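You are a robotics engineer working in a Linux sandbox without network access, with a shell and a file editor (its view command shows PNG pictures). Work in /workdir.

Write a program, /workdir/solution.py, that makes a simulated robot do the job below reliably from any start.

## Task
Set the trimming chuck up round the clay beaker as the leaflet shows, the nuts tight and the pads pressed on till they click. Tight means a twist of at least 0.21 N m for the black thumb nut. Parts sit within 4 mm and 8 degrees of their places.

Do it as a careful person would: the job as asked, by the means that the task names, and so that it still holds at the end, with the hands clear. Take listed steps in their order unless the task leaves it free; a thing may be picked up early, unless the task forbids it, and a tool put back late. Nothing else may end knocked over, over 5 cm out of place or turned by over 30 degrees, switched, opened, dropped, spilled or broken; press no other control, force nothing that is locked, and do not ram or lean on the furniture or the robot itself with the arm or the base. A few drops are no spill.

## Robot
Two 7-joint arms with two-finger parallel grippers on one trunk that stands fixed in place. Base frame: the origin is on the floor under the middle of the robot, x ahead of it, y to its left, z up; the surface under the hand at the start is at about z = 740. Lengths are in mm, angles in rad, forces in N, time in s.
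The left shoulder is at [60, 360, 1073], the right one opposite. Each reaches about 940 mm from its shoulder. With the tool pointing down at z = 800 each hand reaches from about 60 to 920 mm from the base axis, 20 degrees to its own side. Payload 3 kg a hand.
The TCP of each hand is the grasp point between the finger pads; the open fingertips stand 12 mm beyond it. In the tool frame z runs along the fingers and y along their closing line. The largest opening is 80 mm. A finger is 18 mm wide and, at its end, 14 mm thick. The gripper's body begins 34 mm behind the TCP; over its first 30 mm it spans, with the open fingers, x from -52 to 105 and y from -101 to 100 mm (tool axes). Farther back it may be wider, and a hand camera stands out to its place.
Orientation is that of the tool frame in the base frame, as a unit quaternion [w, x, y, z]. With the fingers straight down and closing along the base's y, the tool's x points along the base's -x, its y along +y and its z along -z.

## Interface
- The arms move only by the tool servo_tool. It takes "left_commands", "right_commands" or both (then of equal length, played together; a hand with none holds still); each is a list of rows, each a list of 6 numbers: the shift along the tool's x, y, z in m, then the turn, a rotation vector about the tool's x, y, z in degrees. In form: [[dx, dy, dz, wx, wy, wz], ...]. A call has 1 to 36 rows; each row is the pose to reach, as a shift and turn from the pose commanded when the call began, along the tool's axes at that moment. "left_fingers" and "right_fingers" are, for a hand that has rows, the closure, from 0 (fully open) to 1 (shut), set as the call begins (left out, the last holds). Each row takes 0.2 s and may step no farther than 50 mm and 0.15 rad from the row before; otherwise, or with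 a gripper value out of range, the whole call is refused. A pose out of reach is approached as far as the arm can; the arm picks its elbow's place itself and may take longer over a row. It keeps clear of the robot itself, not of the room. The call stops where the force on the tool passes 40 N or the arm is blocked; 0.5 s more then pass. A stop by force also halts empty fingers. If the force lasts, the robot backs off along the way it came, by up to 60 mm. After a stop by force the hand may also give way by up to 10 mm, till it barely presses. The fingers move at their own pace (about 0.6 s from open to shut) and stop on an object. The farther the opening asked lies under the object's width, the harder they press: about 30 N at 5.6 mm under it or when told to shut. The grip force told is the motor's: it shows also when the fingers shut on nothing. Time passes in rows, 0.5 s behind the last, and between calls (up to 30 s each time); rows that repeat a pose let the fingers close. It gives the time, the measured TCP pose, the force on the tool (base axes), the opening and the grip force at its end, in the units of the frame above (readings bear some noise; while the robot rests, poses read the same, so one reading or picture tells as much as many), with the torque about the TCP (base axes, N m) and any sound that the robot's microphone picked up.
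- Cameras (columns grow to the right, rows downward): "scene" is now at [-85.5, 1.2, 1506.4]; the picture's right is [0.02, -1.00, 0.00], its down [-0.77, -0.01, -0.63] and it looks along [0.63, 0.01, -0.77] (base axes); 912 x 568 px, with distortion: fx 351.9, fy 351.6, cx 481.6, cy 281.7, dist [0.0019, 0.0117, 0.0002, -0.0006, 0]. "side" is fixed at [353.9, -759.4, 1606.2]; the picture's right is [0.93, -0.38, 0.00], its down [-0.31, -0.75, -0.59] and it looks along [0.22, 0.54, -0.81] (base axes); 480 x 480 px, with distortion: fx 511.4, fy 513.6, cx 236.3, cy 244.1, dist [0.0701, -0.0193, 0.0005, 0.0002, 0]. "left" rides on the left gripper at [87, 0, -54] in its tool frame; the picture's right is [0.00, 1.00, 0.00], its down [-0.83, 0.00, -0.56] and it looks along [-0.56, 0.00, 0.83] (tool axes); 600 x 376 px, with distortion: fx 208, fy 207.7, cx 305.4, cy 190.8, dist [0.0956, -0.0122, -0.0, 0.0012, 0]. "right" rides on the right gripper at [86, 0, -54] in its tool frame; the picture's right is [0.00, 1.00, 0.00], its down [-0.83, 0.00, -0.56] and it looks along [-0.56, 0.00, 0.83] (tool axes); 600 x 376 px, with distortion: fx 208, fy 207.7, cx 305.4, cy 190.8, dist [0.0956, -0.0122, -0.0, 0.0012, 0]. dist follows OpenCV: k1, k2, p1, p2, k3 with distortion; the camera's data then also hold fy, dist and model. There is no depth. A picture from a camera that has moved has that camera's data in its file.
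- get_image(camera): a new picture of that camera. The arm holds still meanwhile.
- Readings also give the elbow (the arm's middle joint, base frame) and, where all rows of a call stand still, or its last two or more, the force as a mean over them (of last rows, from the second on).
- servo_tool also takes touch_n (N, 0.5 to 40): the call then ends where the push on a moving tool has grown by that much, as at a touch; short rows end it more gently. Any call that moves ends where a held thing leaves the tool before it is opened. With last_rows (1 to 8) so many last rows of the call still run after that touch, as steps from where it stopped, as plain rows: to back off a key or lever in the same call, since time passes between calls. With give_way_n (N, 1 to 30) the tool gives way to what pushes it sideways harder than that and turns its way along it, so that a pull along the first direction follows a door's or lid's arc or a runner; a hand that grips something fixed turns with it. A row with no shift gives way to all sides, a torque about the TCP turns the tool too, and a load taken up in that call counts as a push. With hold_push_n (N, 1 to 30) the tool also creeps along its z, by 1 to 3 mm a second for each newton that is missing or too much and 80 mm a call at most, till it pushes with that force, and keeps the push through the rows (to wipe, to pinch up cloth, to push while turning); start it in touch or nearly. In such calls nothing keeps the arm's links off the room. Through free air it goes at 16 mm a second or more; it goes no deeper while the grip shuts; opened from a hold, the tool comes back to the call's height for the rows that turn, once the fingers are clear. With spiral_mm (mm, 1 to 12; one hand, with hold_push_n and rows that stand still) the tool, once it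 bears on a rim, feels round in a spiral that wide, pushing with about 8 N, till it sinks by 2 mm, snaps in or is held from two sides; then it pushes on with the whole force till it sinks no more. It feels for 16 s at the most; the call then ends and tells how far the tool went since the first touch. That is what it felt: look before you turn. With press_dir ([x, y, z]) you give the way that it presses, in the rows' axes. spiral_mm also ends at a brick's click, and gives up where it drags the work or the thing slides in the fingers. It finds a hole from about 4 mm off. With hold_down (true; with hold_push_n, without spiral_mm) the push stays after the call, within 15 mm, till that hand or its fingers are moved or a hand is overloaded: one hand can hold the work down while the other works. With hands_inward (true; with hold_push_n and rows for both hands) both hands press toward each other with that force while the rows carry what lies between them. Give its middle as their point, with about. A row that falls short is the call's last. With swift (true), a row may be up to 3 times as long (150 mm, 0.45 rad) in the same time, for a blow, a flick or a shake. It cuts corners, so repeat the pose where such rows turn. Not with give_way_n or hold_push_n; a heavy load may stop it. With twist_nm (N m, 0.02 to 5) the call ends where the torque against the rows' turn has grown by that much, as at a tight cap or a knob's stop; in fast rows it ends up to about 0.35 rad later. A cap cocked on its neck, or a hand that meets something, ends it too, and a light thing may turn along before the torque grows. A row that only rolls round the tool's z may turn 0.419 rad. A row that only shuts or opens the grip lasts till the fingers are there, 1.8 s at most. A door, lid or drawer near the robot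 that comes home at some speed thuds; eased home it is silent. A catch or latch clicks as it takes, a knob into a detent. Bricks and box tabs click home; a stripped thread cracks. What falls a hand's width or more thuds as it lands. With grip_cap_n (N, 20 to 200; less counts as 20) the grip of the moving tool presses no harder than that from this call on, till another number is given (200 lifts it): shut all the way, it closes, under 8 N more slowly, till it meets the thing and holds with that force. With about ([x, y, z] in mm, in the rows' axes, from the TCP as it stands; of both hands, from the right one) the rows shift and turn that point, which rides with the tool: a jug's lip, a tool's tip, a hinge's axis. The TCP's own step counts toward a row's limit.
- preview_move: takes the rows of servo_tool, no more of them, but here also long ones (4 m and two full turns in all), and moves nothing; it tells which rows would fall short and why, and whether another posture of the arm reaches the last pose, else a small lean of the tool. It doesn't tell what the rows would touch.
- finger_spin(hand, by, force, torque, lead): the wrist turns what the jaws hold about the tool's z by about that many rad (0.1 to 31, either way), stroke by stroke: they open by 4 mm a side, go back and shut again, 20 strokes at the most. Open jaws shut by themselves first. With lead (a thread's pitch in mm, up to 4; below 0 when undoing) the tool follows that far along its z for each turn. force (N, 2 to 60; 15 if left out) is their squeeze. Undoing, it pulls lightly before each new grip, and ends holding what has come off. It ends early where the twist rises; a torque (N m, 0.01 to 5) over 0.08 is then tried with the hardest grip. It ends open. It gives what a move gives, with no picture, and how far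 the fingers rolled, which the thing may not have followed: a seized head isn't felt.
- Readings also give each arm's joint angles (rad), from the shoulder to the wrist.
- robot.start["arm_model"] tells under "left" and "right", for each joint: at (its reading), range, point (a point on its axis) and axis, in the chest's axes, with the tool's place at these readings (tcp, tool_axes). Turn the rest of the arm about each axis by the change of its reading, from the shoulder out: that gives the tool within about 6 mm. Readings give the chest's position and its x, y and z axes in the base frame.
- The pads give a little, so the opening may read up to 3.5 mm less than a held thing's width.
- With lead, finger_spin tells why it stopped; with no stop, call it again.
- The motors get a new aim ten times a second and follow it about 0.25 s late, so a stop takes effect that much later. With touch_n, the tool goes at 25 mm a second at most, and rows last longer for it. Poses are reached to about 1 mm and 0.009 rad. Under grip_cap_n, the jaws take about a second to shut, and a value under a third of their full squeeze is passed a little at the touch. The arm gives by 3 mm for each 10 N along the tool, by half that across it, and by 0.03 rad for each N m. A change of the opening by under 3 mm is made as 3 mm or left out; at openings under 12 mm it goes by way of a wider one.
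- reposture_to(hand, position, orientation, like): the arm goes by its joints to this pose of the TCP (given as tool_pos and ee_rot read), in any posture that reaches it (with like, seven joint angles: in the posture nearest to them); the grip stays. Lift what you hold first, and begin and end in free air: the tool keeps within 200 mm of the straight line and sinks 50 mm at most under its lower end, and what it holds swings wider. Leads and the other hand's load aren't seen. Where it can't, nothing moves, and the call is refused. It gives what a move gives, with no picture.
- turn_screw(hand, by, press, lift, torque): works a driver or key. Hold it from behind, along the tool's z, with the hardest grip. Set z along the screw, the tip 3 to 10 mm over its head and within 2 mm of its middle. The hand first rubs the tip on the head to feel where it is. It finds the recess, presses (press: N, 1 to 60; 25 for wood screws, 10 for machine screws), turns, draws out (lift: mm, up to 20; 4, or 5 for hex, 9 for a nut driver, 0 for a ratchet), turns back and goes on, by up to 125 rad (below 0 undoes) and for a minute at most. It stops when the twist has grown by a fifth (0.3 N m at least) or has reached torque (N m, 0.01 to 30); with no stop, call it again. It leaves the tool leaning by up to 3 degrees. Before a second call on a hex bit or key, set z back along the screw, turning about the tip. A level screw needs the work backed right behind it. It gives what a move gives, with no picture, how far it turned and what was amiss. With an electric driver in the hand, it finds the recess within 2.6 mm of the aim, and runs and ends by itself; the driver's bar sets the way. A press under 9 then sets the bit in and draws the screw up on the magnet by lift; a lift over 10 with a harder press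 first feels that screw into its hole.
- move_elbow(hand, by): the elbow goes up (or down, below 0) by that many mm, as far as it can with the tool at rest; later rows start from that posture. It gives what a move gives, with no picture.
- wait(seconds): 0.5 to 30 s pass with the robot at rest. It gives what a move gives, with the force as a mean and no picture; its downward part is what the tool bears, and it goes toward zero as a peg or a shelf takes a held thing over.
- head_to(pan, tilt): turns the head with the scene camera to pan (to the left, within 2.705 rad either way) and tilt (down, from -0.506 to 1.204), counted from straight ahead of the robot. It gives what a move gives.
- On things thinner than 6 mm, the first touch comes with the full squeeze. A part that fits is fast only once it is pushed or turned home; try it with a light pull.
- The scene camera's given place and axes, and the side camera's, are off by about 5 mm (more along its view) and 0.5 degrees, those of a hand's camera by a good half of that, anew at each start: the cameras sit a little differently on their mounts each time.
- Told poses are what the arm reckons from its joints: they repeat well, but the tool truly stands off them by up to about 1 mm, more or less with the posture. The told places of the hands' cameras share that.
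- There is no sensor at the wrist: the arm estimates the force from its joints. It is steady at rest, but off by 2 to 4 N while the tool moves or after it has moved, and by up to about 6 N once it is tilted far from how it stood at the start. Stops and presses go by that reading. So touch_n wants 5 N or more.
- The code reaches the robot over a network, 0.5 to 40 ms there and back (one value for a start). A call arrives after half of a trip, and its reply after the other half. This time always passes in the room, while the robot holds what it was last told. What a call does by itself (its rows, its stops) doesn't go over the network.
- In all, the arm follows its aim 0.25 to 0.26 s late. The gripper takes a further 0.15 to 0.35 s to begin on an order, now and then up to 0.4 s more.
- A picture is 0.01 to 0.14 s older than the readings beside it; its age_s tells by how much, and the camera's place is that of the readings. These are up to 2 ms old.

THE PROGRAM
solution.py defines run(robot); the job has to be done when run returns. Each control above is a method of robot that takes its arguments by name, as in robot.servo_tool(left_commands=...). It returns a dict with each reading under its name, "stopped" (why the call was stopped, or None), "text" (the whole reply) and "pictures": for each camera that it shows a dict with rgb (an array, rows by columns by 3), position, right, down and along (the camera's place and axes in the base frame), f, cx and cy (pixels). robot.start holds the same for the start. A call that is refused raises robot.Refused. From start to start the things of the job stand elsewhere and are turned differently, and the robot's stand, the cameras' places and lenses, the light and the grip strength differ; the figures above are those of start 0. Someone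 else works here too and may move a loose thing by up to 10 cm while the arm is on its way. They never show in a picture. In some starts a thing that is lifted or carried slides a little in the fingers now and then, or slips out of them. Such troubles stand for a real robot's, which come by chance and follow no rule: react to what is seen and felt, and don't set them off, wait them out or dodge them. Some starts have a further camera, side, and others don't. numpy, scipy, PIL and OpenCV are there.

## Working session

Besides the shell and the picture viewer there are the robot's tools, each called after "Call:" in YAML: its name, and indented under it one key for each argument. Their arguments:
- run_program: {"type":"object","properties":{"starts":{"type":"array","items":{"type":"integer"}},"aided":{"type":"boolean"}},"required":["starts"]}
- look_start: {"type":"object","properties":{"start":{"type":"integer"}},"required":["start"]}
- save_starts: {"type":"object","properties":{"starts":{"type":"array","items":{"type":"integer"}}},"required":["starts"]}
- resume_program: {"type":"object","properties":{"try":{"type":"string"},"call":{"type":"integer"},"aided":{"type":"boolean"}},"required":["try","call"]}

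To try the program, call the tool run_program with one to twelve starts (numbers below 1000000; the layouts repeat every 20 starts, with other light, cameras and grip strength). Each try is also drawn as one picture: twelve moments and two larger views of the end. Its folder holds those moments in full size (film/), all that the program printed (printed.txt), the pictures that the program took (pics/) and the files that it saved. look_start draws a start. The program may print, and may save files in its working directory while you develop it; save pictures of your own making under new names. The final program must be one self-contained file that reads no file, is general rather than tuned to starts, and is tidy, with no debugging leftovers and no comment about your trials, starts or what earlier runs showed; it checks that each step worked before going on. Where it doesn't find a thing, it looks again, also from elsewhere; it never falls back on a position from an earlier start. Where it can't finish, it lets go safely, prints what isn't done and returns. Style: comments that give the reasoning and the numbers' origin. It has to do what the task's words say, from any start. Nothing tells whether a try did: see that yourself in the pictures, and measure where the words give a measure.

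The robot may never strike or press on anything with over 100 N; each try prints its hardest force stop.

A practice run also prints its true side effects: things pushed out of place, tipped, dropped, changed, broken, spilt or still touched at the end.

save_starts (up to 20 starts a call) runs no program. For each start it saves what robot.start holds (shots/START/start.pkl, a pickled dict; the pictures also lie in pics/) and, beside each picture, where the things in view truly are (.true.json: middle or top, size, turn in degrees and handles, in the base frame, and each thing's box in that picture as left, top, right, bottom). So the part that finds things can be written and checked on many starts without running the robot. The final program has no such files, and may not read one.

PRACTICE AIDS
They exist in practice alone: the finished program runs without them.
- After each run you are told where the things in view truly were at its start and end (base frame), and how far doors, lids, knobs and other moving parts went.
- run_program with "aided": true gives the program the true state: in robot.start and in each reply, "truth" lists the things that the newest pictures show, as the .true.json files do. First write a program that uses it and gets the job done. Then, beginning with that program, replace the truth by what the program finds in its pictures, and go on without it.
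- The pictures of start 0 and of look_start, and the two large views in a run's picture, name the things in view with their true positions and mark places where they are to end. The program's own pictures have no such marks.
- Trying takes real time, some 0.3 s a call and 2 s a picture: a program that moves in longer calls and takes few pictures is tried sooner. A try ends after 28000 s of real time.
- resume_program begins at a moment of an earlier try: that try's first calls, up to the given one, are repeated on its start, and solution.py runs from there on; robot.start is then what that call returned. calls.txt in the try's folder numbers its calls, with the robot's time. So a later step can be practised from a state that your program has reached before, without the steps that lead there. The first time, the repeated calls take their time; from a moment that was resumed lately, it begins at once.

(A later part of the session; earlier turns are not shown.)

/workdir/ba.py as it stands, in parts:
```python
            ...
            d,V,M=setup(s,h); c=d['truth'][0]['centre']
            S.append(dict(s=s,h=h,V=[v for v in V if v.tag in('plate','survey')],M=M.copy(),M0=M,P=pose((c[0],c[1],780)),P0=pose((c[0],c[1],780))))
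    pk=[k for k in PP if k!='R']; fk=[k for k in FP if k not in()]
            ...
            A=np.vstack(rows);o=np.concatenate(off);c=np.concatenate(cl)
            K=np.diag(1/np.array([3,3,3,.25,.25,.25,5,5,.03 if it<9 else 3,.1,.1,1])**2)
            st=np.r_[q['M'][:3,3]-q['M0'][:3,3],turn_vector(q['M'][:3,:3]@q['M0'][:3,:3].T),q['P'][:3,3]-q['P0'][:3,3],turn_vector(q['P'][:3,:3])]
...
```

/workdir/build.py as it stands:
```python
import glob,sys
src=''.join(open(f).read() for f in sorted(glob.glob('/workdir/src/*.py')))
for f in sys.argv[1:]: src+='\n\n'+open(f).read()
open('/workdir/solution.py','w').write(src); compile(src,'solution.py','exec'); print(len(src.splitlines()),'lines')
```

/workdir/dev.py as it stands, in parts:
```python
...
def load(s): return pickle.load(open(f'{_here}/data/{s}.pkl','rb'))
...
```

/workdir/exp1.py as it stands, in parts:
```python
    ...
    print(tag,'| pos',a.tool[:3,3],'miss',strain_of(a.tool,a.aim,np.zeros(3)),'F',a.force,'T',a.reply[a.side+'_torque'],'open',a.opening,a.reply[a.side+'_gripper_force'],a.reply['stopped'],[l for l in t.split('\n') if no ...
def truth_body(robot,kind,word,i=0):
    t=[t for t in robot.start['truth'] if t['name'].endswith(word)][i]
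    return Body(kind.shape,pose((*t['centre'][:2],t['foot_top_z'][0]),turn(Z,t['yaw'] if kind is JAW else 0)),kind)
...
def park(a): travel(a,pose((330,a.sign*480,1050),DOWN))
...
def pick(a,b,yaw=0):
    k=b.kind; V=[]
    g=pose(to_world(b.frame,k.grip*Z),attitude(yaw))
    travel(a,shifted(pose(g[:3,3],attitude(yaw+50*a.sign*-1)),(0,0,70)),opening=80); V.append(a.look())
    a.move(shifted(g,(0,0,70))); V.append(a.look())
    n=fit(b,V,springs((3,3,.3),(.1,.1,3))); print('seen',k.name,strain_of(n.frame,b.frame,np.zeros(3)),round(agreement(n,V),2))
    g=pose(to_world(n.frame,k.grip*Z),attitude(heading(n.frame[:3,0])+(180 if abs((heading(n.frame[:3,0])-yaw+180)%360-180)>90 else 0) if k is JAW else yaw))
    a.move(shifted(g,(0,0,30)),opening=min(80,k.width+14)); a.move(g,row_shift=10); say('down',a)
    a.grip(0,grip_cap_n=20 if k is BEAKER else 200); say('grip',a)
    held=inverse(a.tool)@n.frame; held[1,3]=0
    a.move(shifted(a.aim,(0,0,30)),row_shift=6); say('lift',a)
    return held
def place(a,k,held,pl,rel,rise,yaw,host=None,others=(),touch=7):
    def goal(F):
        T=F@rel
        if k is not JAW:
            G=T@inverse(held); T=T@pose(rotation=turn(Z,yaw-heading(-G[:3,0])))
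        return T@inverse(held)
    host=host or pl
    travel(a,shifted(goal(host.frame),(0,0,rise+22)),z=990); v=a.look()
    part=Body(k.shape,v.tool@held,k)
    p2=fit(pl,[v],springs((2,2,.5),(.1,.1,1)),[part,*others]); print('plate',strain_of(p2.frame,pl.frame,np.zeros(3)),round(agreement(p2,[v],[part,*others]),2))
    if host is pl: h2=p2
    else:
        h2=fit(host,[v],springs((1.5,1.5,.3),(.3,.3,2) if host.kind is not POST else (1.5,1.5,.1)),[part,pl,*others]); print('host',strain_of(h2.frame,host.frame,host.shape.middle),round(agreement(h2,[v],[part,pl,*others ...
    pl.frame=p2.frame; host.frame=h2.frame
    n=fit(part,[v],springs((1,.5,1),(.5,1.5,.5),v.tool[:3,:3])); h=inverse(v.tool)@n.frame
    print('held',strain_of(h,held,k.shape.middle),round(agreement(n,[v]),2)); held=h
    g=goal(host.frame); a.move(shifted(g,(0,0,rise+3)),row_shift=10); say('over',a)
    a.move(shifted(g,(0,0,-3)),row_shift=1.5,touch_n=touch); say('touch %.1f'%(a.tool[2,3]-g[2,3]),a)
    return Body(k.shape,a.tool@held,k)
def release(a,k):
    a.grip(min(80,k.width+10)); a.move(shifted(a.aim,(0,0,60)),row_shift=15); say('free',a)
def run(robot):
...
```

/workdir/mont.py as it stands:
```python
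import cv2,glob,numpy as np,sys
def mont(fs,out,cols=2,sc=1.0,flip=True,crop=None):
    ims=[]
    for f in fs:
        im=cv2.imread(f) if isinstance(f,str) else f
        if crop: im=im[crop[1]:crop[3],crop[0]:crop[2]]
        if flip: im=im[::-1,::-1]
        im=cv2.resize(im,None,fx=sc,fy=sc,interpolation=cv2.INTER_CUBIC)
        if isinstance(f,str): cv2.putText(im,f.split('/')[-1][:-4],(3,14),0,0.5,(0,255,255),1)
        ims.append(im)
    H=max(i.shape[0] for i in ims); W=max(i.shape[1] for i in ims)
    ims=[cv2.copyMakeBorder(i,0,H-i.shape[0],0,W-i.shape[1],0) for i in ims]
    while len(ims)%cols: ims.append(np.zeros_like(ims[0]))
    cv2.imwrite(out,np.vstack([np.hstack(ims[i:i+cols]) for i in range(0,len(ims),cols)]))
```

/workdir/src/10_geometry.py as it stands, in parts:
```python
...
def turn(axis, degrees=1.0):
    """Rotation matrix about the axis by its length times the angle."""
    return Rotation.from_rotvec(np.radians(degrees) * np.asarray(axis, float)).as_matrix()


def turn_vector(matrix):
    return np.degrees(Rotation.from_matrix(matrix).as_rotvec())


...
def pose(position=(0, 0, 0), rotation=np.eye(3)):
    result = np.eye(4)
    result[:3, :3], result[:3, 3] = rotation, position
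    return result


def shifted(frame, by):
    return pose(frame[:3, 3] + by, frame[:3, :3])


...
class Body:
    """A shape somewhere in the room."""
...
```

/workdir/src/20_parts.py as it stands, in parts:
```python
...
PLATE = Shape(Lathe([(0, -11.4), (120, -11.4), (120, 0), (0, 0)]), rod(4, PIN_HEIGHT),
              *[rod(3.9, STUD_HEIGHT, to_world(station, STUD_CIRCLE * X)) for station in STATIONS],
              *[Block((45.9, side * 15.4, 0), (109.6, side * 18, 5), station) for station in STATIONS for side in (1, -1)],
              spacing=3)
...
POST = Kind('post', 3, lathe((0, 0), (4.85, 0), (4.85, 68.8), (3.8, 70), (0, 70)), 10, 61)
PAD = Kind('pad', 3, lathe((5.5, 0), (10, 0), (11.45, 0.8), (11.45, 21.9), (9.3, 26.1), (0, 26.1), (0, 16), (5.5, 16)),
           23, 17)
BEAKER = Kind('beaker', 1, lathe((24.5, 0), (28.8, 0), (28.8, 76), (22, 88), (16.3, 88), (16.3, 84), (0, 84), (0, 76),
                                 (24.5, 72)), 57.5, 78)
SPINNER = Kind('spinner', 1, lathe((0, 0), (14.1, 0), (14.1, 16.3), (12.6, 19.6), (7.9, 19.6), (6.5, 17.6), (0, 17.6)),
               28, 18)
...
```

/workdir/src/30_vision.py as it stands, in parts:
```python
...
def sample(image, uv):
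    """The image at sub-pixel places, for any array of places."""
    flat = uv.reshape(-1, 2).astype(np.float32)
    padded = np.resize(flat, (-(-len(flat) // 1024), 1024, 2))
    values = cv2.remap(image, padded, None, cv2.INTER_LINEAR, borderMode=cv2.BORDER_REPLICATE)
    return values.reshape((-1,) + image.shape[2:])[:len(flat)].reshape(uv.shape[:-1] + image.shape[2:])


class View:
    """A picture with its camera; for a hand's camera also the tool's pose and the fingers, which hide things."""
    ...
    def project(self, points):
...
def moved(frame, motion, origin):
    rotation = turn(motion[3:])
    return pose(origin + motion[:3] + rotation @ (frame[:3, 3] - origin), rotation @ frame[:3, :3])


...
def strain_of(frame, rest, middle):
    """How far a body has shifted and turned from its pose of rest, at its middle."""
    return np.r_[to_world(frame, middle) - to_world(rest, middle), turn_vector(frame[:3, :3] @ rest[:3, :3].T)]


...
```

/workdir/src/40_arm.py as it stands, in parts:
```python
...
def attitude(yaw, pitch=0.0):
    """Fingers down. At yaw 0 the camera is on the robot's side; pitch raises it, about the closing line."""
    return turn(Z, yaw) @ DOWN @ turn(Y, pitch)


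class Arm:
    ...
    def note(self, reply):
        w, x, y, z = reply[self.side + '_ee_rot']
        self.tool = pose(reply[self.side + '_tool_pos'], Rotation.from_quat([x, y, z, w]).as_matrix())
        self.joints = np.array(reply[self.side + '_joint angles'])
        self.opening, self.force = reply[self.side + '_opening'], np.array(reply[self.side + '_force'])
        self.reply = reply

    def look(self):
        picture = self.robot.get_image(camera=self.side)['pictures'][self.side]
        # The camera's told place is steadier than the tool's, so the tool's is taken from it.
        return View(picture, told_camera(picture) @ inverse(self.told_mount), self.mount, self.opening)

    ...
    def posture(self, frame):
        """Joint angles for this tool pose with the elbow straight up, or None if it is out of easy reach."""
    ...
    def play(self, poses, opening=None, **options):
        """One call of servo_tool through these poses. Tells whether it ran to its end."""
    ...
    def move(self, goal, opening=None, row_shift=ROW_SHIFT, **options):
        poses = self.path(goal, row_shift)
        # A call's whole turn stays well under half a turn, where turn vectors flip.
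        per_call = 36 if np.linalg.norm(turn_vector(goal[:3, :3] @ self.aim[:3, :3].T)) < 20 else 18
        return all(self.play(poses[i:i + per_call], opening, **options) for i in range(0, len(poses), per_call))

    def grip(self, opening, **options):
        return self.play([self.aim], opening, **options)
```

View /workdir/runs/009_start5/film.png

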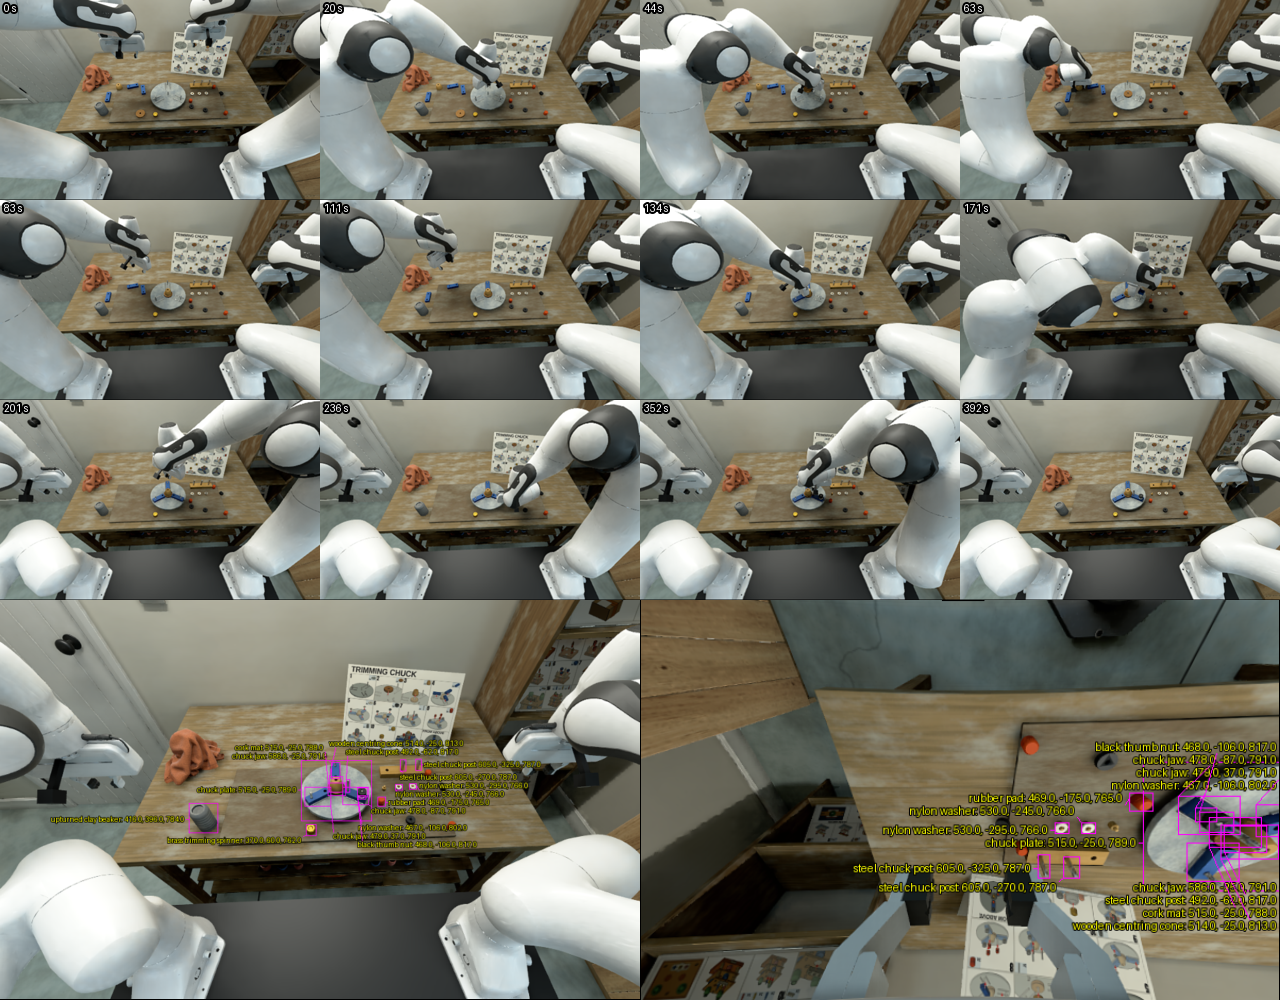

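```bash
cd /workdir
ls runs/009_start5/pics | grep png | tr '\n' ' '; grep -n "spin" -B3 -A2 runs/009_start5/calls.txt | tr '\n' ';'; python - <<'E'
from mont import *
fs=sorted(glob.glob('runs/009_start5/pics/*right.png'))
print(fs)
mont(fs[9:13],'tmp/a.png',4,2.2,True,(230,190,380,320))
E
```

```text
000_left.png 000_right.png 000_scene.png 000_side.png 011_left.png 014_left.png 018_left.png 026_left.png 029_left.png 039_left.png 049_left.png 051_left.png 061_left.png 071_left.png 073_left.png 083_left.png 093_left.png 095_left.png 105_left.png 116_left.png 121_left.png 132_left.png 144_right.png 147_right.png 150_right.png 155_right.png 157_right.png 166_right.png 175_right.png 177_right.png 186_right.png 189_right.png 192_right.png 195_right.png 198_right.png 204_right.png 206_right.png 214_right.png 223_right.png 225_right.png 234_right.png 240_right.png 244_scene.png 157-157 241.7 s servo_tool;158-158 243.2 s servo_tool;159-159 243.2 s get_image;160:160 273.3 s finger_spin;161-161 273.3 s get_image;162:162 303.7 s finger_spin;163-163 303.7 s get_image;164:164 334.1 s finger_spin;165-165 334.1 s get_image;166-166 335.3 s servo_tool;['runs/009_start5/pics/000_right.png', 'runs/009_start5/pics/144_right.png', 'runs/009_start5/pics/147_right.png', 'runs/009_start5/pics/150_right.png', 'runs/009_start5/pics/155_right.png', 'runs/009_start5/pics/157_right.png', 'runs/009_start5/pics/166_right.png', 'runs/009_start5/pics/175_right.png', 'runs/009_start5/pics/177_right.png', 'runs/009_start5/pics/186_right.png', 'runs/009_start5/pics/189_right.png', 'runs/009_start5/pics/192_right.png', 'runs/009_start5/pics/195_right.png', 'runs/009_start5/pics/198_right.png', 'runs/009_start5/pics/204_right.png', 'runs/009_start5/pics/206_right.png', 'runs/009_start5/pics/214_right.png',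 'runs/009_start5/pics/223_right.png', 'runs/009_start5/pics/225_right.png', 'runs/009_start5/pics/234_right.png', 'runs/009_start5/pics/240_right.png']
```

View /workdir/tmp/a.png

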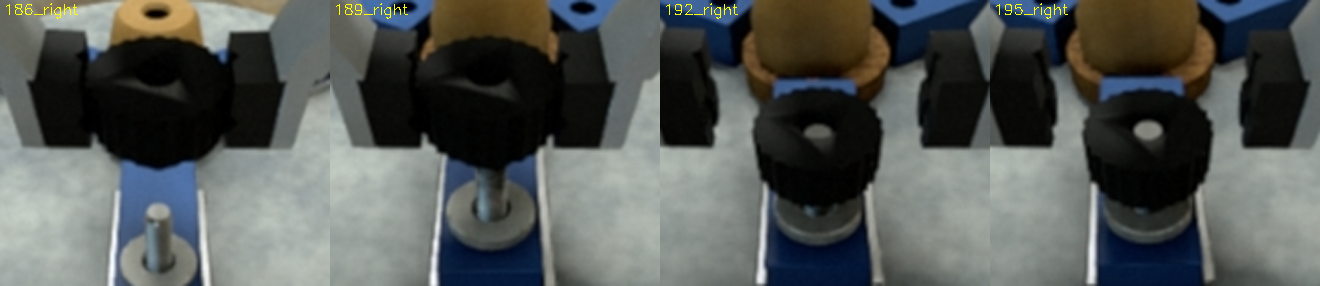

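```bash
cd /workdir && cat > shim.py <<'E'
np.set_printoptions(precision=2,suppress=True,linewidth=200)
def shim(robot,s):
    import pickle
    st=pickle.load(open(f'/workdir/shots/{s}/start.pkl','rb')); now=robot.start; robot.start=st
    A=[Arm(robot,h) for h in('left','right')]
    for a in A: a.note(now); a.aim=a.tool
    return A
def say(tag,a):
    t=[l for l in a.reply['text'].split('\n') if not any(l.startswith(k) for k in('left','right','t:','chest','head','stops so'))]
    print(tag,a.reply['t'],a.tool[:3,3],'miss',strain_of(a.tool,a.aim,np.zeros(3)),'F',a.force,'Tz',a.reply[a.side+'_torque'][2],'open',a.opening,t)
E
cat > exp2.py <<'E'
def run(robot):
    L,R=shim(robot,5); g=R.aim.copy(); print([k for k in R.reply if not k.startswith(('left','right'))])
    for d in ((.3,0,0),(0,0,0),(0,.3,0),(0,0,0),(0,0,0),(0,0,1),(0,0,0),(0,0,5),(0,0,0)):
        R.play([shifted(g,d)]); print(d,R.tool[:3,3]-g[:3,3]-d,turn_vector(R.tool[:3,:3]@g[:3,:3].T))
    R.play([R.aim]*10,hold_push_n=5); say('push5',R)
    R.play([R.aim]*5,hold_push_n=8,spiral_mm=3); say('spiral',R); R.look()
    for i in range(3):
        R.note(robot.finger_spin(hand='right',by=31,force=15,torque=0.3,lead=1.25)); R.aim=R.tool; say('spin',R); R.look()
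        if 'rolled: 31' not in R.reply['text']: break
    print(R.reply['text'])
    R.grip(0); say('grip',R)
    for i in range(2):
        R.move(R.aim@pose(rotation=turn(Z,25)),twist_nm=0.35); say('twist',R)
    R.grip(45); R.move(shifted(R.aim,(0,0,50))); R.look()
E
python build.py shim.py exp2.py
```

```text
650 lines
```

Call:
resume_program:
  try: "009_start5"
  call: 157
  aided: true

```text
start 5: the program ran to its end; ended at 327 s after 20 calls; force stops 0; side effects: none; picture: runs/010_start5/film.png
truly, at the start (base frame, mm): chuck plate middle [515.0, -25.0, 789.0], turned -90.0 degrees; chuck jaw middle [586.0, 152.0, 761.0], turned 10.0 degrees; nylon washer middle [530.0, -195.0, 766.0], turned -90.0 degrees; steel chuck post middle [605.0, -215.0, 787.0], turned -90.0 degrees; chuck jaw middle [624.0, 231.0, 761.0], turned 103.0 degrees; nylon washer middle [530.0, -245.0, 766.0], turned -90.0 degrees; steel chuck post middle [605.0, -270.0, 787.0], turned -90.0 degrees; chuck jaw middle [538.0, 395.0, 749.0], turned 3.0 degrees; nylon washer middle [530.0, -295.0, 766.0], turned -90.0 degrees; steel chuck post middle [605.0, -325.0, 787.0], turned -90.0 degrees; cork mat middle [385.0, 155.0, 758.0], turned -90.0 degrees; wooden centring cone middle [616.0, 328.0, 771.0], turned -168.0 degrees; upturned clay beaker middle [416.0, 396.0, 784.0], turned 43.0 degrees; brass trimming spinner middle [370.0, 60.0, 762.0], turned -90.0 degrees; black thumb nut middle [422.0, -174.0, 760.0], turned 90.0 degrees; rubber pad middle [469.0, -175.0, 765.0], turned -138.0 degrees
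truly, at the end (base frame, mm): chuck plate middle [515.0, -25.0, 789.0], turned -90.0 degrees; chuck jaw middle [586.0, -25.0, 791.0], turned 0.0 degrees; nylon washer middle [467.0, -106.0, 802.0], turned -31.0 degrees; steel chuck post middle [605.0, -215.0, 787.0], turned -90.0 degrees; chuck jaw middle [479.0, 37.0, 791.0], turned 121.0 degrees; nylon washer middle [530.0, -245.0, 766.0], turned -90.0 degrees; steel chuck post middle [605.0, -270.0, 787.0], turned -90.0 degrees; chuck jaw middle [478.0, -87.0, 791.0], turned -120.0 degrees; nylon washer middle [530.0, -295.0, 766.0], turned -90.0 degrees; steel chuck post middle [605.0, -325.0, 787.0], turned -90.0 degrees; cork mat middle [515.0, -25.0, 788.0], turned -121.0 degrees; wooden centring cone middle [514.0, -25.0, 813.0], turned 162.0 degrees; upturned clay beaker middle [416.0, 396.0, 784.0], turned 43.0 degrees; brass trimming spinner middle [370.0, 60.0, 762.0], turned -90.0 degrees; black thumb nut middle [467.0, -106.0, 816.0], turned 133.0 degrees; rubber pad middle [469.0, -175.0, 765.0], turned -138.0 degrees
['stopped', 'text', 't', 'chest position', 'chest axes', 'head pan, tilt', 'truth', 'pictures', 'arm_model']
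(0.3, 0, 0) [0.6 0.  0.1] [-0.16  0.04  0.  ]
(0, 0, 0) [ 0.8 -0.1  0. ] [-0.16  0.04  0.  ]
(0, 0.3, 0) [ 0.8 -0.3  0. ] [-0.16  0.04  0.  ]
(0, 0, 0) [ 0.8 -0.1  0. ] [-0.16  0.04  0.  ]
(0, 0, 0) [0.9 0.  0. ] [-0.16  0.04  0.  ]
(0, 0, 1) [0.9 0.1 0.1] [-0.16  0.04  0.  ]
(0, 0, 0) [ 0.9  0.  -0.1] [-0.16  0.04  0.  ]
(0, 0, 5) [ 0.8 -0.3 -0.5] [-0.16  0.04  0.  ]
(0, 0, 0) [ 0.9 -0.1  0.3] [0. 0. 0.]
push5 250.5 [ 468.1 -106.1  839.3] miss [0. 0. 0. 0. 0. 0.] F [ 0.  -0.7  3.8] Tz 0.09 open 29.2 []
spiral 253.5 [ 467.7 -106.4  826.9] miss [0. 0. 0. 0. 0. 0.] F [ 1.4  0.1 -0.1] Tz 0.17 open 29.2 ['the right tool went since the first touch: [-0.4, -0.4, -12.3]', 'stopped in row 5 (right hand): it sank and bears again, or is held from two sides; the commanded pose is now the measured one']
spin 320.6 [ 468.2 -106.2  823. ] miss [0. 0. 0. 0. 0. 0.] F [ 0.  -0.3 -2.3] Tz 0.01 open 45.6 ['fingers rolled: 18.675', 'strokes: 7']
t: 320.6
left_tool_pos: [329.8, 480.5, 1050.1]
left_ee_rot: [-0.003, -0.004, 1.0, 0.001]
left_force: [-0.3, 0.4, 0.5]
left_mean force: [-0.27, 0.44, 0.62]
left_torque: [0.01, -0.12, -0.02]
left_opening: 38.0
left_gripper_force: 0.0
left_joint angles: [-2.407, 1.405, 2.227, 2.742, -0.901, 1.66, 0.428]
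left_elbow: [-120.9, 612.0, 1175.0]
right_tool_pos: [468.2, -106.2, 823.0]
right_ee_rot: [-0.001, 0.824, 0.566, 0.003]
right_force: [0.0, -0.3, -2.3]
right_mean force: [-0.02, -0.32, -2.32]
right_torque: [-0.03, -0.04, 0.01]
right_opening: 45.6
right_gripper_force: 0.0
right_joint angles: [1.33, 0.393, -0.696, 2.433, 0.581, 0.466, 2.08]
right_elbow: [154.0, -199.0, 1340.9]
chest position: [-0.0, 0.1, 1072.8]
chest axes: [[1.0, 0.0, 0.0], [0.0, 1.0, 0.0], [0.0, 0.0, 1.0]]
head pan, tilt: [-0.044, 0.901]
fingers rolled: 18.675
strokes: 7
grip 322.3 [ 468.2 -106.2  823. ] miss [0. 0. 0. 0. 0. 0.] F [ 0.3 -0.2 -2.4] Tz 0.01 open 29.2 []
twist 323.6 [ 467.9 -106.3  823.2] miss [-0.3  -0.1   0.2   0.22  0.18  0.34] F [ 0.4 -1.8 -2.2] Tz 0.2 open 29.2 []
twist 324.4 [ 467.5 -106.1  823.4] miss [0. 0. 0. 0. 0. 0.] F [-3.4 -1.1 -2. ] Tz -0.07 open 29.2 []
```

```bash
cd /workdir
tail -n 12 runs/010_start5/calls.txt | tr '\n' ';'
cat > exp2.py <<'E'
def run(robot):
    L,R=shim(robot,5)
    for i in range(3):
        R.note(robot.finger_spin(hand='right',by=31,force=15,torque=0.3,lead=1.25)); R.aim=R.tool; say('spin',R); print(R.reply['stopped'],R.joints)
        if R.reply['stopped'] or len(R.reply['text'].split('strokes')[1])>6: break
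    R.look()
    R.move(pose(R.aim[:3,3],attitude(90))); R.play([R.aim]*3); say('back',R)
    R.grip(0); say('grip',R)
    for i in range(16):
        n=R.aim@pose(rotation=turn(Z,4)); R.play([n,n,n]); R.aim=n; print(i,R.reply[R.side+'_torque'],R.force,strain_of(R.tool,n,np.zeros(3)),R.opening,[l for l in R.reply['text'].split('\n') if 'sound' in l or 'stop' in l])
    R.grip(45); say('open',R); R.move(shifted(R.aim,(0,0,50))); R.look()
E
python build.py shim.py exp2.py
```

```text
166 248.0 s servo_tool;167 250.5 s servo_tool;168 253.5 s servo_tool;169 253.5 s get_image;170 320.6 s finger_spin;171 320.6 s get_image;172 322.3 s servo_tool;173 323.6 s servo_tool;174 324.4 s servo_tool;175 325.5 s servo_tool;176 326.6 s servo_tool;177 326.6 s get_image;647 lines
```

Call:
resume_program:
  try: "010_start5"
  call: 171

```text
start 5: the program ran to its end; ended at 445 s after 25 calls; force stops 0; side effects: none; picture: runs/011_start5/film.png
truly, at the start (base frame, mm): chuck plate middle [515.0, -25.0, 789.0], turned -90.0 degrees; chuck jaw middle [586.0, 152.0, 761.0], turned 10.0 degrees; nylon washer middle [530.0, -195.0, 766.0], turned -90.0 degrees; steel chuck post middle [605.0, -215.0, 787.0], turned -90.0 degrees; chuck jaw middle [624.0, 231.0, 761.0], turned 103.0 degrees; nylon washer middle [530.0, -245.0, 766.0], turned -90.0 degrees; steel chuck post middle [605.0, -270.0, 787.0], turned -90.0 degrees; chuck jaw middle [538.0, 395.0, 749.0], turned 3.0 degrees; nylon washer middle [530.0, -295.0, 766.0], turned -90.0 degrees; steel chuck post middle [605.0, -325.0, 787.0], turned -90.0 degrees; cork mat middle [385.0, 155.0, 758.0], turned -90.0 degrees; wooden centring cone middle [616.0, 328.0, 771.0], turned -168.0 degrees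; upturned clay beaker middle [416.0, 396.0, 784.0], turned 43.0 degrees; brass trimming spinner middle [370.0, 60.0, 762.0], turned -90.0 degrees; black thumb nut middle [422.0, -174.0, 760.0], turned 90.0 degrees; rubber pad middle [469.0, -175.0, 765.0], turned -138.0 degrees
truly, at the end (base frame, mm): chuck plate middle [515.0, -25.0, 789.0], turned -90.0 degrees; chuck jaw middle [586.0, -25.0, 791.0], turned 0.0 degrees; nylon washer middle [467.0, -106.0, 802.0], turned -31.0 degrees; steel chuck post middle [605.0, -215.0, 787.0], turned -90.0 degrees; chuck jaw middle [479.0, 37.0, 791.0], turned 121.0 degrees; nylon washer middle [530.0, -245.0, 766.0], turned -90.0 degrees; steel chuck post middle [605.0, -270.0, 787.0], turned -90.0 degrees; chuck jaw middle [478.0, -87.0, 791.0], turned -120.0 degrees; nylon washer middle [530.0, -295.0, 766.0], turned -90.0 degrees; steel chuck post middle [605.0, -325.0, 787.0], turned -90.0 degrees; cork mat middle [515.0, -25.0, 788.0], turned -120.0 degrees; wooden centring cone middle [514.0, -25.0, 813.0], turned 162.0 degrees; upturned clay beaker middle [416.0, 396.0, 784.0], turned 43.0 degrees; brass trimming spinner middle [370.0, 60.0, 762.0], turned -90.0 degrees; black thumb nut middle [468.0, -106.0, 812.0], turned 123.0 degrees; rubber pad middle [469.0, -175.0, 765.0], turned -138.0 degrees
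spin 385.3 [ 467.6 -106.8  820.5] miss [0. 0. 0. 0. 0. 0.] F [ 1.  -0.9 -1.5] Tz 0.09 open 45.6 ['fingers rolled: 15.708', 'strokes: 6']
None [ 1.35  0.41 -0.71  2.43  0.61  0.46  2.08]
spin 421.9 [ 468.  -106.5  820.1] miss [0. 0. 0. 0. 0. 0.] F [ 0.2 -1.4 -1. ] Tz -0.02 open 45.6 ['fingers rolled: 3.77', 'strokes: 4', 'stopped: the twist at the wrist rose to the torque asked for']
the twist at the wrist rose to the torque asked for [ 0.57  0.29 -0.01  2.46  0.02  0.38 -0.75]
back 424.1 [ 468.1 -106.5  820.1] miss [ 0.1   0.    0.   -0.08 -0.24  0.  ] F [-0.4 -0.2 -1.5] Tz 0.17 open 45.6 []
grip 425.7 [ 468.  -106.5  820.1] miss [ 0.    0.    0.   -0.08 -0.08 -0.16] F [-0.8 -0.4  0.1] Tz 0.06 open 29.0 []
0 [0.04, -0.19, 0.02] [ 0.   0.  -1.4] [ 0.    0.2   0.   -0.16  0.01  0.03] 28.8 []
1 [-0.2, 0.3, -0.07] [ 2.2  0.2 -1.2] [ 0.    0.1   0.   -0.16  0.01 -0.11] 28.2 []
2 [-0.04, 0.27, -0.06] [ 0.9 -1.4  0.7] [ 0.   -0.1  -0.1  -0.16  0.02 -0.18] 27.6 []
3 [-0.06, 0.48, 0.09] [ 5.4  0.6 -1.4] [ 0.    0.1  -0.1  -0.16  0.02  0.47] 27.2 []
4 [-0.16, 0.04, 0.36] [ 1.6  1.  -2.1] [ 0.1   0.1  -0.1  -0.16  0.03  0.62] 27.2 []
5 [-0.32, -0.23, 0.19] [ 1.2 -0.1 -1.4] [ 0.1   0.1  -0.1  -0.16  0.03  0.84] 27.2 []
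6 [0.47, -0.05, 0.6] [-2.  -2.6  1. ] [ 0.1   0.2  -0.1  -0.16  0.04  0.93] 27.2 []
7 [-0.07, 0.01, 0.38] [ 0.3 -0.3 -2.2] [ 0.1   0.2  -0.1  -0.16  0.04  0.57] 27.2 []
8 [-0.31, -0.21, 0.65] [ 0.  -1.3 -2.2] [ 0.1   0.2  -0.1  -0.05  0.1   0.92] 27.2 []
9 [-0.2, 0.13, 0.51] [ 2.1  2.5 -0.7] [ 0.1   0.3  -0.2  -0.16 -0.2   0.67] 27.8 []
10 [-0.1, 0.05, 0.47] [-0.4 -1.1 -0.3] [-0.1   0.   -0.2   0.    0.    0.52] 28.4 []
11 [-0.06, 0.14, 0.43] [ 1.4 -0.4 -0.1] [ 0.1   0.2  -0.2   0.    0.    0.56] 28.8 []
12 [-0.33, -0.03, 0.41] [ 0.2  1.3 -0.2] [ 0.2   0.3  -0.2   0.04 -0.11  0.54] 29.2 []
13 [-0.12, 0.08, 0.27] [ 1.  -0.2  0.1] [ 0.2   0.3  -0.2   0.03 -0.11  0.44] 29.2 []
14 [-0.09, 0.09, 0.18] [ 0.4  0.7 -0.4] [ 0.4   0.3  -0.2   0.03 -0.11  0.13] 29.2 []
15 [0.07, 0.13, 0.06] [ 0.6 -0.1 -2.7] [ 0.3   0.2  -0.2   0.03 -0.11  0.02] 29.0 []
open 444.2 [ 468.4 -106.3  819.9] miss [ 0.4   0.2  -0.2   0.03 -0.11 -0.12] F [ 0.6  0.  -2.9] Tz 0.07 open 45.0 []
```

```bash
cd /workdir
export OMP_NUM_THREADS=1 OPENBLAS_NUM_THREADS=1
sed -i 's/c\[1\],780)/c[1],782)/g; s/\.03 if it<9 else 3/.03 if it<9 else .4/; s/^FP=.*/FP=dict(x=8.5,tip=9.7,back=-5.5,t=9.4,t2=8.2,o=14.5,o2=14.3)/' ba.py && python ba.py | tail -9 && python shp.py
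python - <<'E'
import pickle,numpy as np
MO=pickle.load(open('/workdir/data/mounts.pkl','rb')); z=np.array([v[1][2,3] for v in MO.values()]); print(z.mean(),z.std())
E
grep -n "" runs/009_start5/calls.txt | sed -n 178,196p | cut -d: -f2 | tr '\n' ';'
```

```text
11 0.31 0.19
{'th': 11.35, 'R': 120.0, 'pin': 30.27, 'sr': 3.9, 'stud': 44.45, 'rs': 94.26, 'r0': 45.87, 'r1': 109.55, 'y0': 15.45, 'y1': 18.02, 'rh': 5.28, 'x': 8.45, 'tip': 8.62, 'back': -6.74, 't': 9.44, 't2': 8.12, 'o': 14.48, 'o2': 14.24}
mean L [-0.63  0.53 -1.3  -0.05  0.06 -0.05  0.29  0.29 -0.21  0.05  0.04  0.05] 
mean R [ 0.37 -0.4  -3.01  0.02  0.08 -0.    0.27  0.34 -0.32 -0.08  0.06 -0.  ] 
std [2.74 1.63 3.08 0.18 0.17 0.17 0.3  0.48 0.25 0.09 0.05 0.06] 
max [ 6.54  4.03 10.03  0.43  0.4   0.4   0.89  1.54  0.89  0.18  0.17  0.15]
resf [ 0.   -0.01  0.01 -0.05  0.01  0.   -0.07 -0.01 -0.05 -0.03] [0.21 0.14 0.22 0.17 0.24 0.22 0.16 0.22 0.14 0.24]
finger worst [0.12 0.13 0.13 0.13 0.14 0.15 0.15 0.15 0.15 0.16 0.16 0.16 0.16 0.17 0.17 0.17 0.17 0.17 0.18 0.18 0.19 0.19 0.19 0.2  0.2  0.2  0.21 0.21 0.21 0.23 0.23
 0.23 0.23 0.26 0.26 0.27 0.28 0.29 0.29 0.44]
mat 14 {'R': 28.74, 'h': 11.26, 'r': 4.61} res 0.34 [0.18 0.04 0.17] [0.24 0.5  0.07]
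cone 18 {'R0': 22.1, 'R': 22.62, 'k': 12.44, 't': 15.56, 'h': 37.54, 'r': 4.53} res 0.32 [0.07 0.17 0.04] [0.37 0.44 0.09]
beaker 15 {'R0': 28.65, 'R': 28.82, 'k': 77.14, 't': 22.01, 'h': 89.02, 'r': 16.29, 'i': 24.5} res 0.28 [-0.08  0.31  0.09] [0.25 0.34 0.2 ]
spinner 20 {'R': 13.84, 'k': 17.71, 't': 12.58, 'h': 20.5, 'r': 7.89} res 0.38 [0.31 0.05 0.07] [0.31 0.64 0.09]
nut 20 {'H': 8.5, 'k': 6.92, 'R': 14.68, 'h': 17.79, 'r': 3.85, 'f': 17.42} res 0.27 [ 0.17  0.23 -0.  ] [0.32 0.47 0.09]
pad 19 {'b': 10.0, 'kb': 1.92, 'R': 11.44, 'k': 23.03, 't': 9.25, 'h': 27.3, 'r': 5.5} res 0.27 [0.25 0.01 0.  ] [0.4  0.56 0.07]
washer 20 {'R': 11.89, 'h': 4.32, 'r': 5.12} res 0.42 [0.32 0.27 0.07] [0.33 0.4  0.06]
post 20 {'R': 4.85, 'h': 71.14, 't': 3.75} res 0.34 [0.19 0.26 0.02] [0.24 0.45 0.07]
jaw 52 {'l': 40.42, 'w': 13.9, 'h': 18.34, 'a': -29.05, 'ra': 5.28, 'b': 22.53, 'rb': 4.57} res 0.2 [0.31 0.02 0.23] [0.49 0.61 0.24]
781.7225547173362 0.25657964087096674
178 348.7 s servo_tool;179 350.2 s servo_tool;180 351.3 s servo_tool;181 351.3 s get_image;182 352.4 s servo_tool;183 356.6 s servo_tool;184 357.7 s servo_tool;185 359.2 s servo_tool;186 360.1 s servo_tool;187 362.1 s servo_tool;188 363.3 s servo_tool;189 363.3 s get_image;190 365.2 s servo_tool;191 365.2 s get_image;192 366.1 s servo_tool;193 367.3 s servo_tool;194 368.8 s servo_tool;195 370.5 s servo_tool;196 372.6 s servo_tool;
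```

```bash
cd /workdir && export OMP_NUM_THREADS=1 OPENBLAS_NUM_THREADS=1
sed -i 's/c\[1\],782)/c[1],780.9)/g' ba.py && python ba.py | tail -9 | head -4 | cut -c1-330
python - <<'E'
s=open('/workdir/exp1.py').read()
s=s[s.index('def truth_body'):s.index('def run')]
s=s.replace("def truth_body(robot,kind,word,i=0):\n    t=[t for t in robot.start['truth']","def truth_body(robot,kind,word,i=0):\n    t=[t for t in TR")
s=s.replace("; say('lift',a)","").replace("; say('free',a)","").replace("; say('down',a)","").replace("; say('over',a)","")
s+='''
def run(robot):
    import pickle
    global TR
    TR=pickle.load(open('/workdir/data/5.pkl','rb'))['truth']
    L,R=shim(robot,5)
    for a,m in((L,[2.95,3.37,-2.99,0.3,0.23,0.18]),(R,[2.67,-1.29,-3.11,0.15,-0.07,-0.02])): a.mount=moved(a.mount,np.array(m),a.mount[:3,3])
    pl=Body(PLATE,pose((515,-25,780.7))); post=Body(POST.shape,pose((493.4,-62.4,782)),POST)
    held=pick(R,truth_body(robot,PAD,'pad'),90); pad=place(R,PAD,held,pl,pose((0,0,52)),18,90,host=post)
    print('pad foot',(R.tool@held)[:3,3]); R.look()
    for i in range(12):
        R.play([shifted(R.aim,(0,0,-.5)),shifted(R.aim,(0,0,-1))]+[shifted(R.aim,(0,0,-1))]*2); g=R.aim; say('press',R)
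        if R.force[2]>26: break
        R.aim=shifted(R.aim,(0,0,0))
    R.play([R.aim]*10,hold_push_n=28); say('push',R)
    release(R,PAD); v=R.look(); park(R)
    q=L.posture(L.aim); L.note(robot.reposture_to(hand='left',position=L.aim[:3,3].tolist(),orientation=[0,0,1,0],like=q.tolist())); L.aim=L.tool; say('repost',L); print(L.joints,q)
    held=pick(L,truth_body(robot,BEAKER,'beaker'),0); b=place(L,BEAKER,held,pl,pose((0,0,13.3)),70,-30); release(L,BEAKER)
    held=pick(L,truth_body(robot,SPINNER,'spinner'),-30); place(L,SPINNER,held,pl,pose((0,0,84)),5,-30,host=b); release(L,SPINNER); L.look()
    park(L)
'''
open('/workdir/exp3.py','w').write(s)
E
python build.py shim.py exp3.py
```

```text
11 0.3 0.19
{'th': 11.37, 'R': 120.0, 'pin': 30.24, 'sr': 3.9, 'stud': 44.46, 'rs': 94.27, 'r0': 45.87, 'r1': 109.56, 'y0': 15.45, 'y1': 18.03, 'rh': 5.29, 'x': 8.5, 'tip': 9.48, 'back': -5.83, 't': 9.46, 't2': 8.18, 'o': 14.51, 'o2': 14.27}
mean L [-0.54  0.46 -0.4  -0.05  0.04 -0.11  0.27  0.31  0.01  0.04  0.03  0.1 ] 
mean R [ 0.5  -0.32 -2.1   0.02  0.05  0.04  0.24  0.33 -0.08 -0.07  0.04 -0.06] 
702 lines
```

Call:
resume_program:
  try: "009_start5"
  call: 185

```text
start 5: the program ran to its end; ended at 471 s after 78 calls; force stops 0; side effects: none; picture: runs/012_start5/film.png
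truly, at the start (base frame, mm): chuck plate middle [515.0, -25.0, 789.0], turned -90.0 degrees; chuck jaw middle [586.0, 152.0, 761.0], turned 10.0 degrees; nylon washer middle [530.0, -195.0, 766.0], turned -90.0 degrees; steel chuck post middle [605.0, -215.0, 787.0], turned -90.0 degrees; chuck jaw middle [624.0, 231.0, 761.0], turned 103.0 degrees; nylon washer middle [530.0, -245.0, 766.0], turned -90.0 degrees; steel chuck post middle [605.0, -270.0, 787.0], turned -90.0 degrees; chuck jaw middle [538.0, 395.0, 749.0], turned 3.0 degrees; nylon washer middle [530.0, -295.0, 766.0], turned -90.0 degrees; steel chuck post middle [605.0, -325.0, 787.0], turned -90.0 degrees; cork mat middle [385.0, 155.0, 758.0], turned -90.0 degrees; wooden centring cone middle [616.0, 328.0, 771.0], turned -168.0 degrees; upturned clay beaker middle [416.0, 396.0, 784.0], turned 43.0 degrees; brass trimming spinner middle [370.0, 60.0, 762.0], turned -90.0 degrees; black thumb nut middle [422.0, -174.0, 760.0], turned 90.0 degrees; rubber pad middle [469.0, -175.0, 765.0], turned -138.0 degrees
truly, at the end (base frame, mm): chuck plate middle [515.0, -25.0, 789.0], turned -90.0 degrees; chuck jaw middle [586.0, -25.0, 791.0], turned 0.0 degrees; nylon washer middle [468.0, -106.0, 802.0], turned -32.0 degrees; steel chuck post middle [495.0, -61.0, 817.0], turned -90.0 degrees; chuck jaw middle [479.0, 37.0, 791.0], turned 121.0 degrees; nylon washer middle [530.0, -245.0, 766.0], turned -90.0 degrees; steel chuck post middle [605.0, -270.0, 787.0], turned -90.0 degrees; chuck jaw middle [480.0, -86.0, 791.0], turned -121.0 degrees; nylon washer middle [530.0, -295.0, 766.0], turned -90.0 degrees; steel chuck post middle [605.0, -325.0, 787.0], turned -90.0 degrees; cork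 mat middle [515.0, -25.0, 788.0], turned -120.0 degrees; upturned clay beaker middle [515.0, -24.0, 838.0], turned 13.0 degrees; brass trimming spinner middle [514.0, -24.0, 886.0], turned -91.0 degrees; black thumb nut middle [468.0, -106.0, 817.0], turned 168.0 degrees; rubber pad middle [495.0, -61.0, 849.0], turned -135.0 degrees; black thumb nut middle [391.0, -259.0, 760.0], turned 63.0 degrees
 -0.6   0.8   0.16 -0.    0.  ] F [-0.2 -0.4  2.4] Tz 0.07 open 22.6 []
press 385.8 [492.8 -62.2 853.5] miss [0. 0. 0. 0. 0. 0.] F [-0.2 -1.   4.7] Tz -0.02 open 22.6 []
press 387.1 [493.  -61.9 853.6] miss [0.2 0.3 1.1 0.  0.  0. ] F [-0.6 -1.5  6.8] Tz -0.07 open 22.6 []
press 388.4 [493.5 -62.2 853.5] miss [0. 0. 0. 0. 0. 0.] F [-1.3 -1.1  8.3] Tz 0.03 open 22.6 []
press 389.7 [493.4 -61.4 853.4] miss [-0.1   0.8   0.9   0.08 -0.08  0.  ] F [-0.8 -1.7 10.4] Tz 0.02 open 22.6 []
press 391.0 [493.6 -61.4 853.1] miss [0. 0. 0. 0. 0. 0.] F [-0.3 -1.4 12.4] Tz 0.07 open 22.6 []
press 392.3 [493.8 -61.4 853.1] miss [0.2 0.  1.  0.  0.  0. ] F [-0.3 -1.4 12.5] Tz 0.07 open 22.6 []
press 393.6 [494.4 -61.3 853. ] miss [0. 0. 0. 0. 0. 0.] F [-0.1 -1.4 14.1] Tz 0.06 open 22.6 []
press 394.9 [493.6 -61.2 852.2] miss [-0.8   0.1   0.2  -0.16  0.16  0.08] F [-0.9 -1.3 14.9] Tz 0.09 open 22.6 ['heard: snap']
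press 396.2 [494.  -61.  852.1] miss [-0.4   0.3   1.1  -0.08  0.24  0.08] F [-2.  -1.4 18.4] Tz 0.09 open 22.6 []
press 397.5 [494.5 -61.2 852.3] miss [0. 0. 0. 0. 0. 0.] F [-2.2 -0.1 20.6] Tz 0.13 open 22.6 []
press 398.8 [494.8 -61.2 852.3] miss [ 0.3   0.    1.   -0.   -0.16 -0.  ] F [-1.5 -0.2 20.2] Tz 0.13 open 22.6 []
push 401.3 [495.6 -60.7 852.1] miss [ 1.1   0.5   0.8  -0.08 -0.41  0.32] F [-3.  -0.7 29.4] Tz 0.01 open 22.6 []
repost 414.7 [ 329.7  480.9 1050.2] miss [0. 0. 0. 0. 0. 0.] F [-0.1  0.1  0.3] Tz -0.23 open 38.0 []
[-0.4  -0.82 -0.02  2.84 -0.02  1.12 -0.41] [-0.39 -0.81 -0.02  2.83 -0.02  1.13 -0.39]
seen beaker [ 0.32  0.08  0.22 -0.03 -0.02  0.1 ] 0.66
grip 424.6 [417.1 395.9 818.7] miss [ 0.81 -0.22  0.48 -0.23  0.11  0.46] F [0.7 0.7 1. ] Tz 0.16 open 56.6 []
plate [ 0.58  0.43  0.27 -0.02  0.01  0.07] 0.55
held [-0.47  0.18  0.04  0.08 -0.17 -0.  ] 0.68
touch 2.3 443.1 [516.  -25.9 874.8] miss [0. 0. 0. 0. 0. 0.] F [0.7 0.2 0. ] Tz -0.07 open 56.6 ["stopped in row 15 (left hand): the force on the tool changed by as much as was asked; the commanded pose now lies on the row's line, as far along as the tool got"]
seen spinner [ 0.49 -0.3   0.01 -0.   -0.    0.02] 0.68
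grip 455.2 [370.2  59.5 769.6] miss [-0.29 -0.2  -0.41  0.06  0.22 -0.27] F [-0.1  0.  -0.4] Tz -0.07 open 28.0 []
plate [ 0.18  0.09  0.29 -0.02  0.01  0.17] 0.49
host [-1.01  1.51 -0.32  0.06 -0.33  0.6 ] 0.59
held [-0.54 -0.02 -0.34  0.02  0.12  0.  ] 0.66
touch -2.2 463.7 [513.3 -24.1 895. ] miss [-0.43 -0.41  0.79  0.04 -0.06 -0.27] F [1.5 0.7 2. ] Tz 0.11 open 28.0 []
```

```bash
cd /workdir
export OMP_NUM_THREADS=1; python - <<'E'
from dev import *
ims=[]
for s in range(20):
    d=load(s); v=View([e for e in d['log'] if e['cam']=='scene'][0]['pic']); c=d['truth'][0]['centre']
    A,B=np.meshgrid(np.arange(700,-520,-3.),np.arange(380,-230,-3.))
    im=sample(v.rgb,v.project(np.stack([c[0]+B,c[1]+A,0*A+742],-1)))[...,::-1].copy()
    for x in(140,200): r=(380-x)//3; im[r,::3]=(0,255,0)
    for y in(370,0,-370): r=(700-y)//3; im[::3,r]=(0,255,0)
    cv2.putText(im,str(s),(2,200),0,.5,(0,255,255)); ims.append(im)
mont(ims,'tmp/a.png',4,1,False)
E
```

```text
(no output)
```

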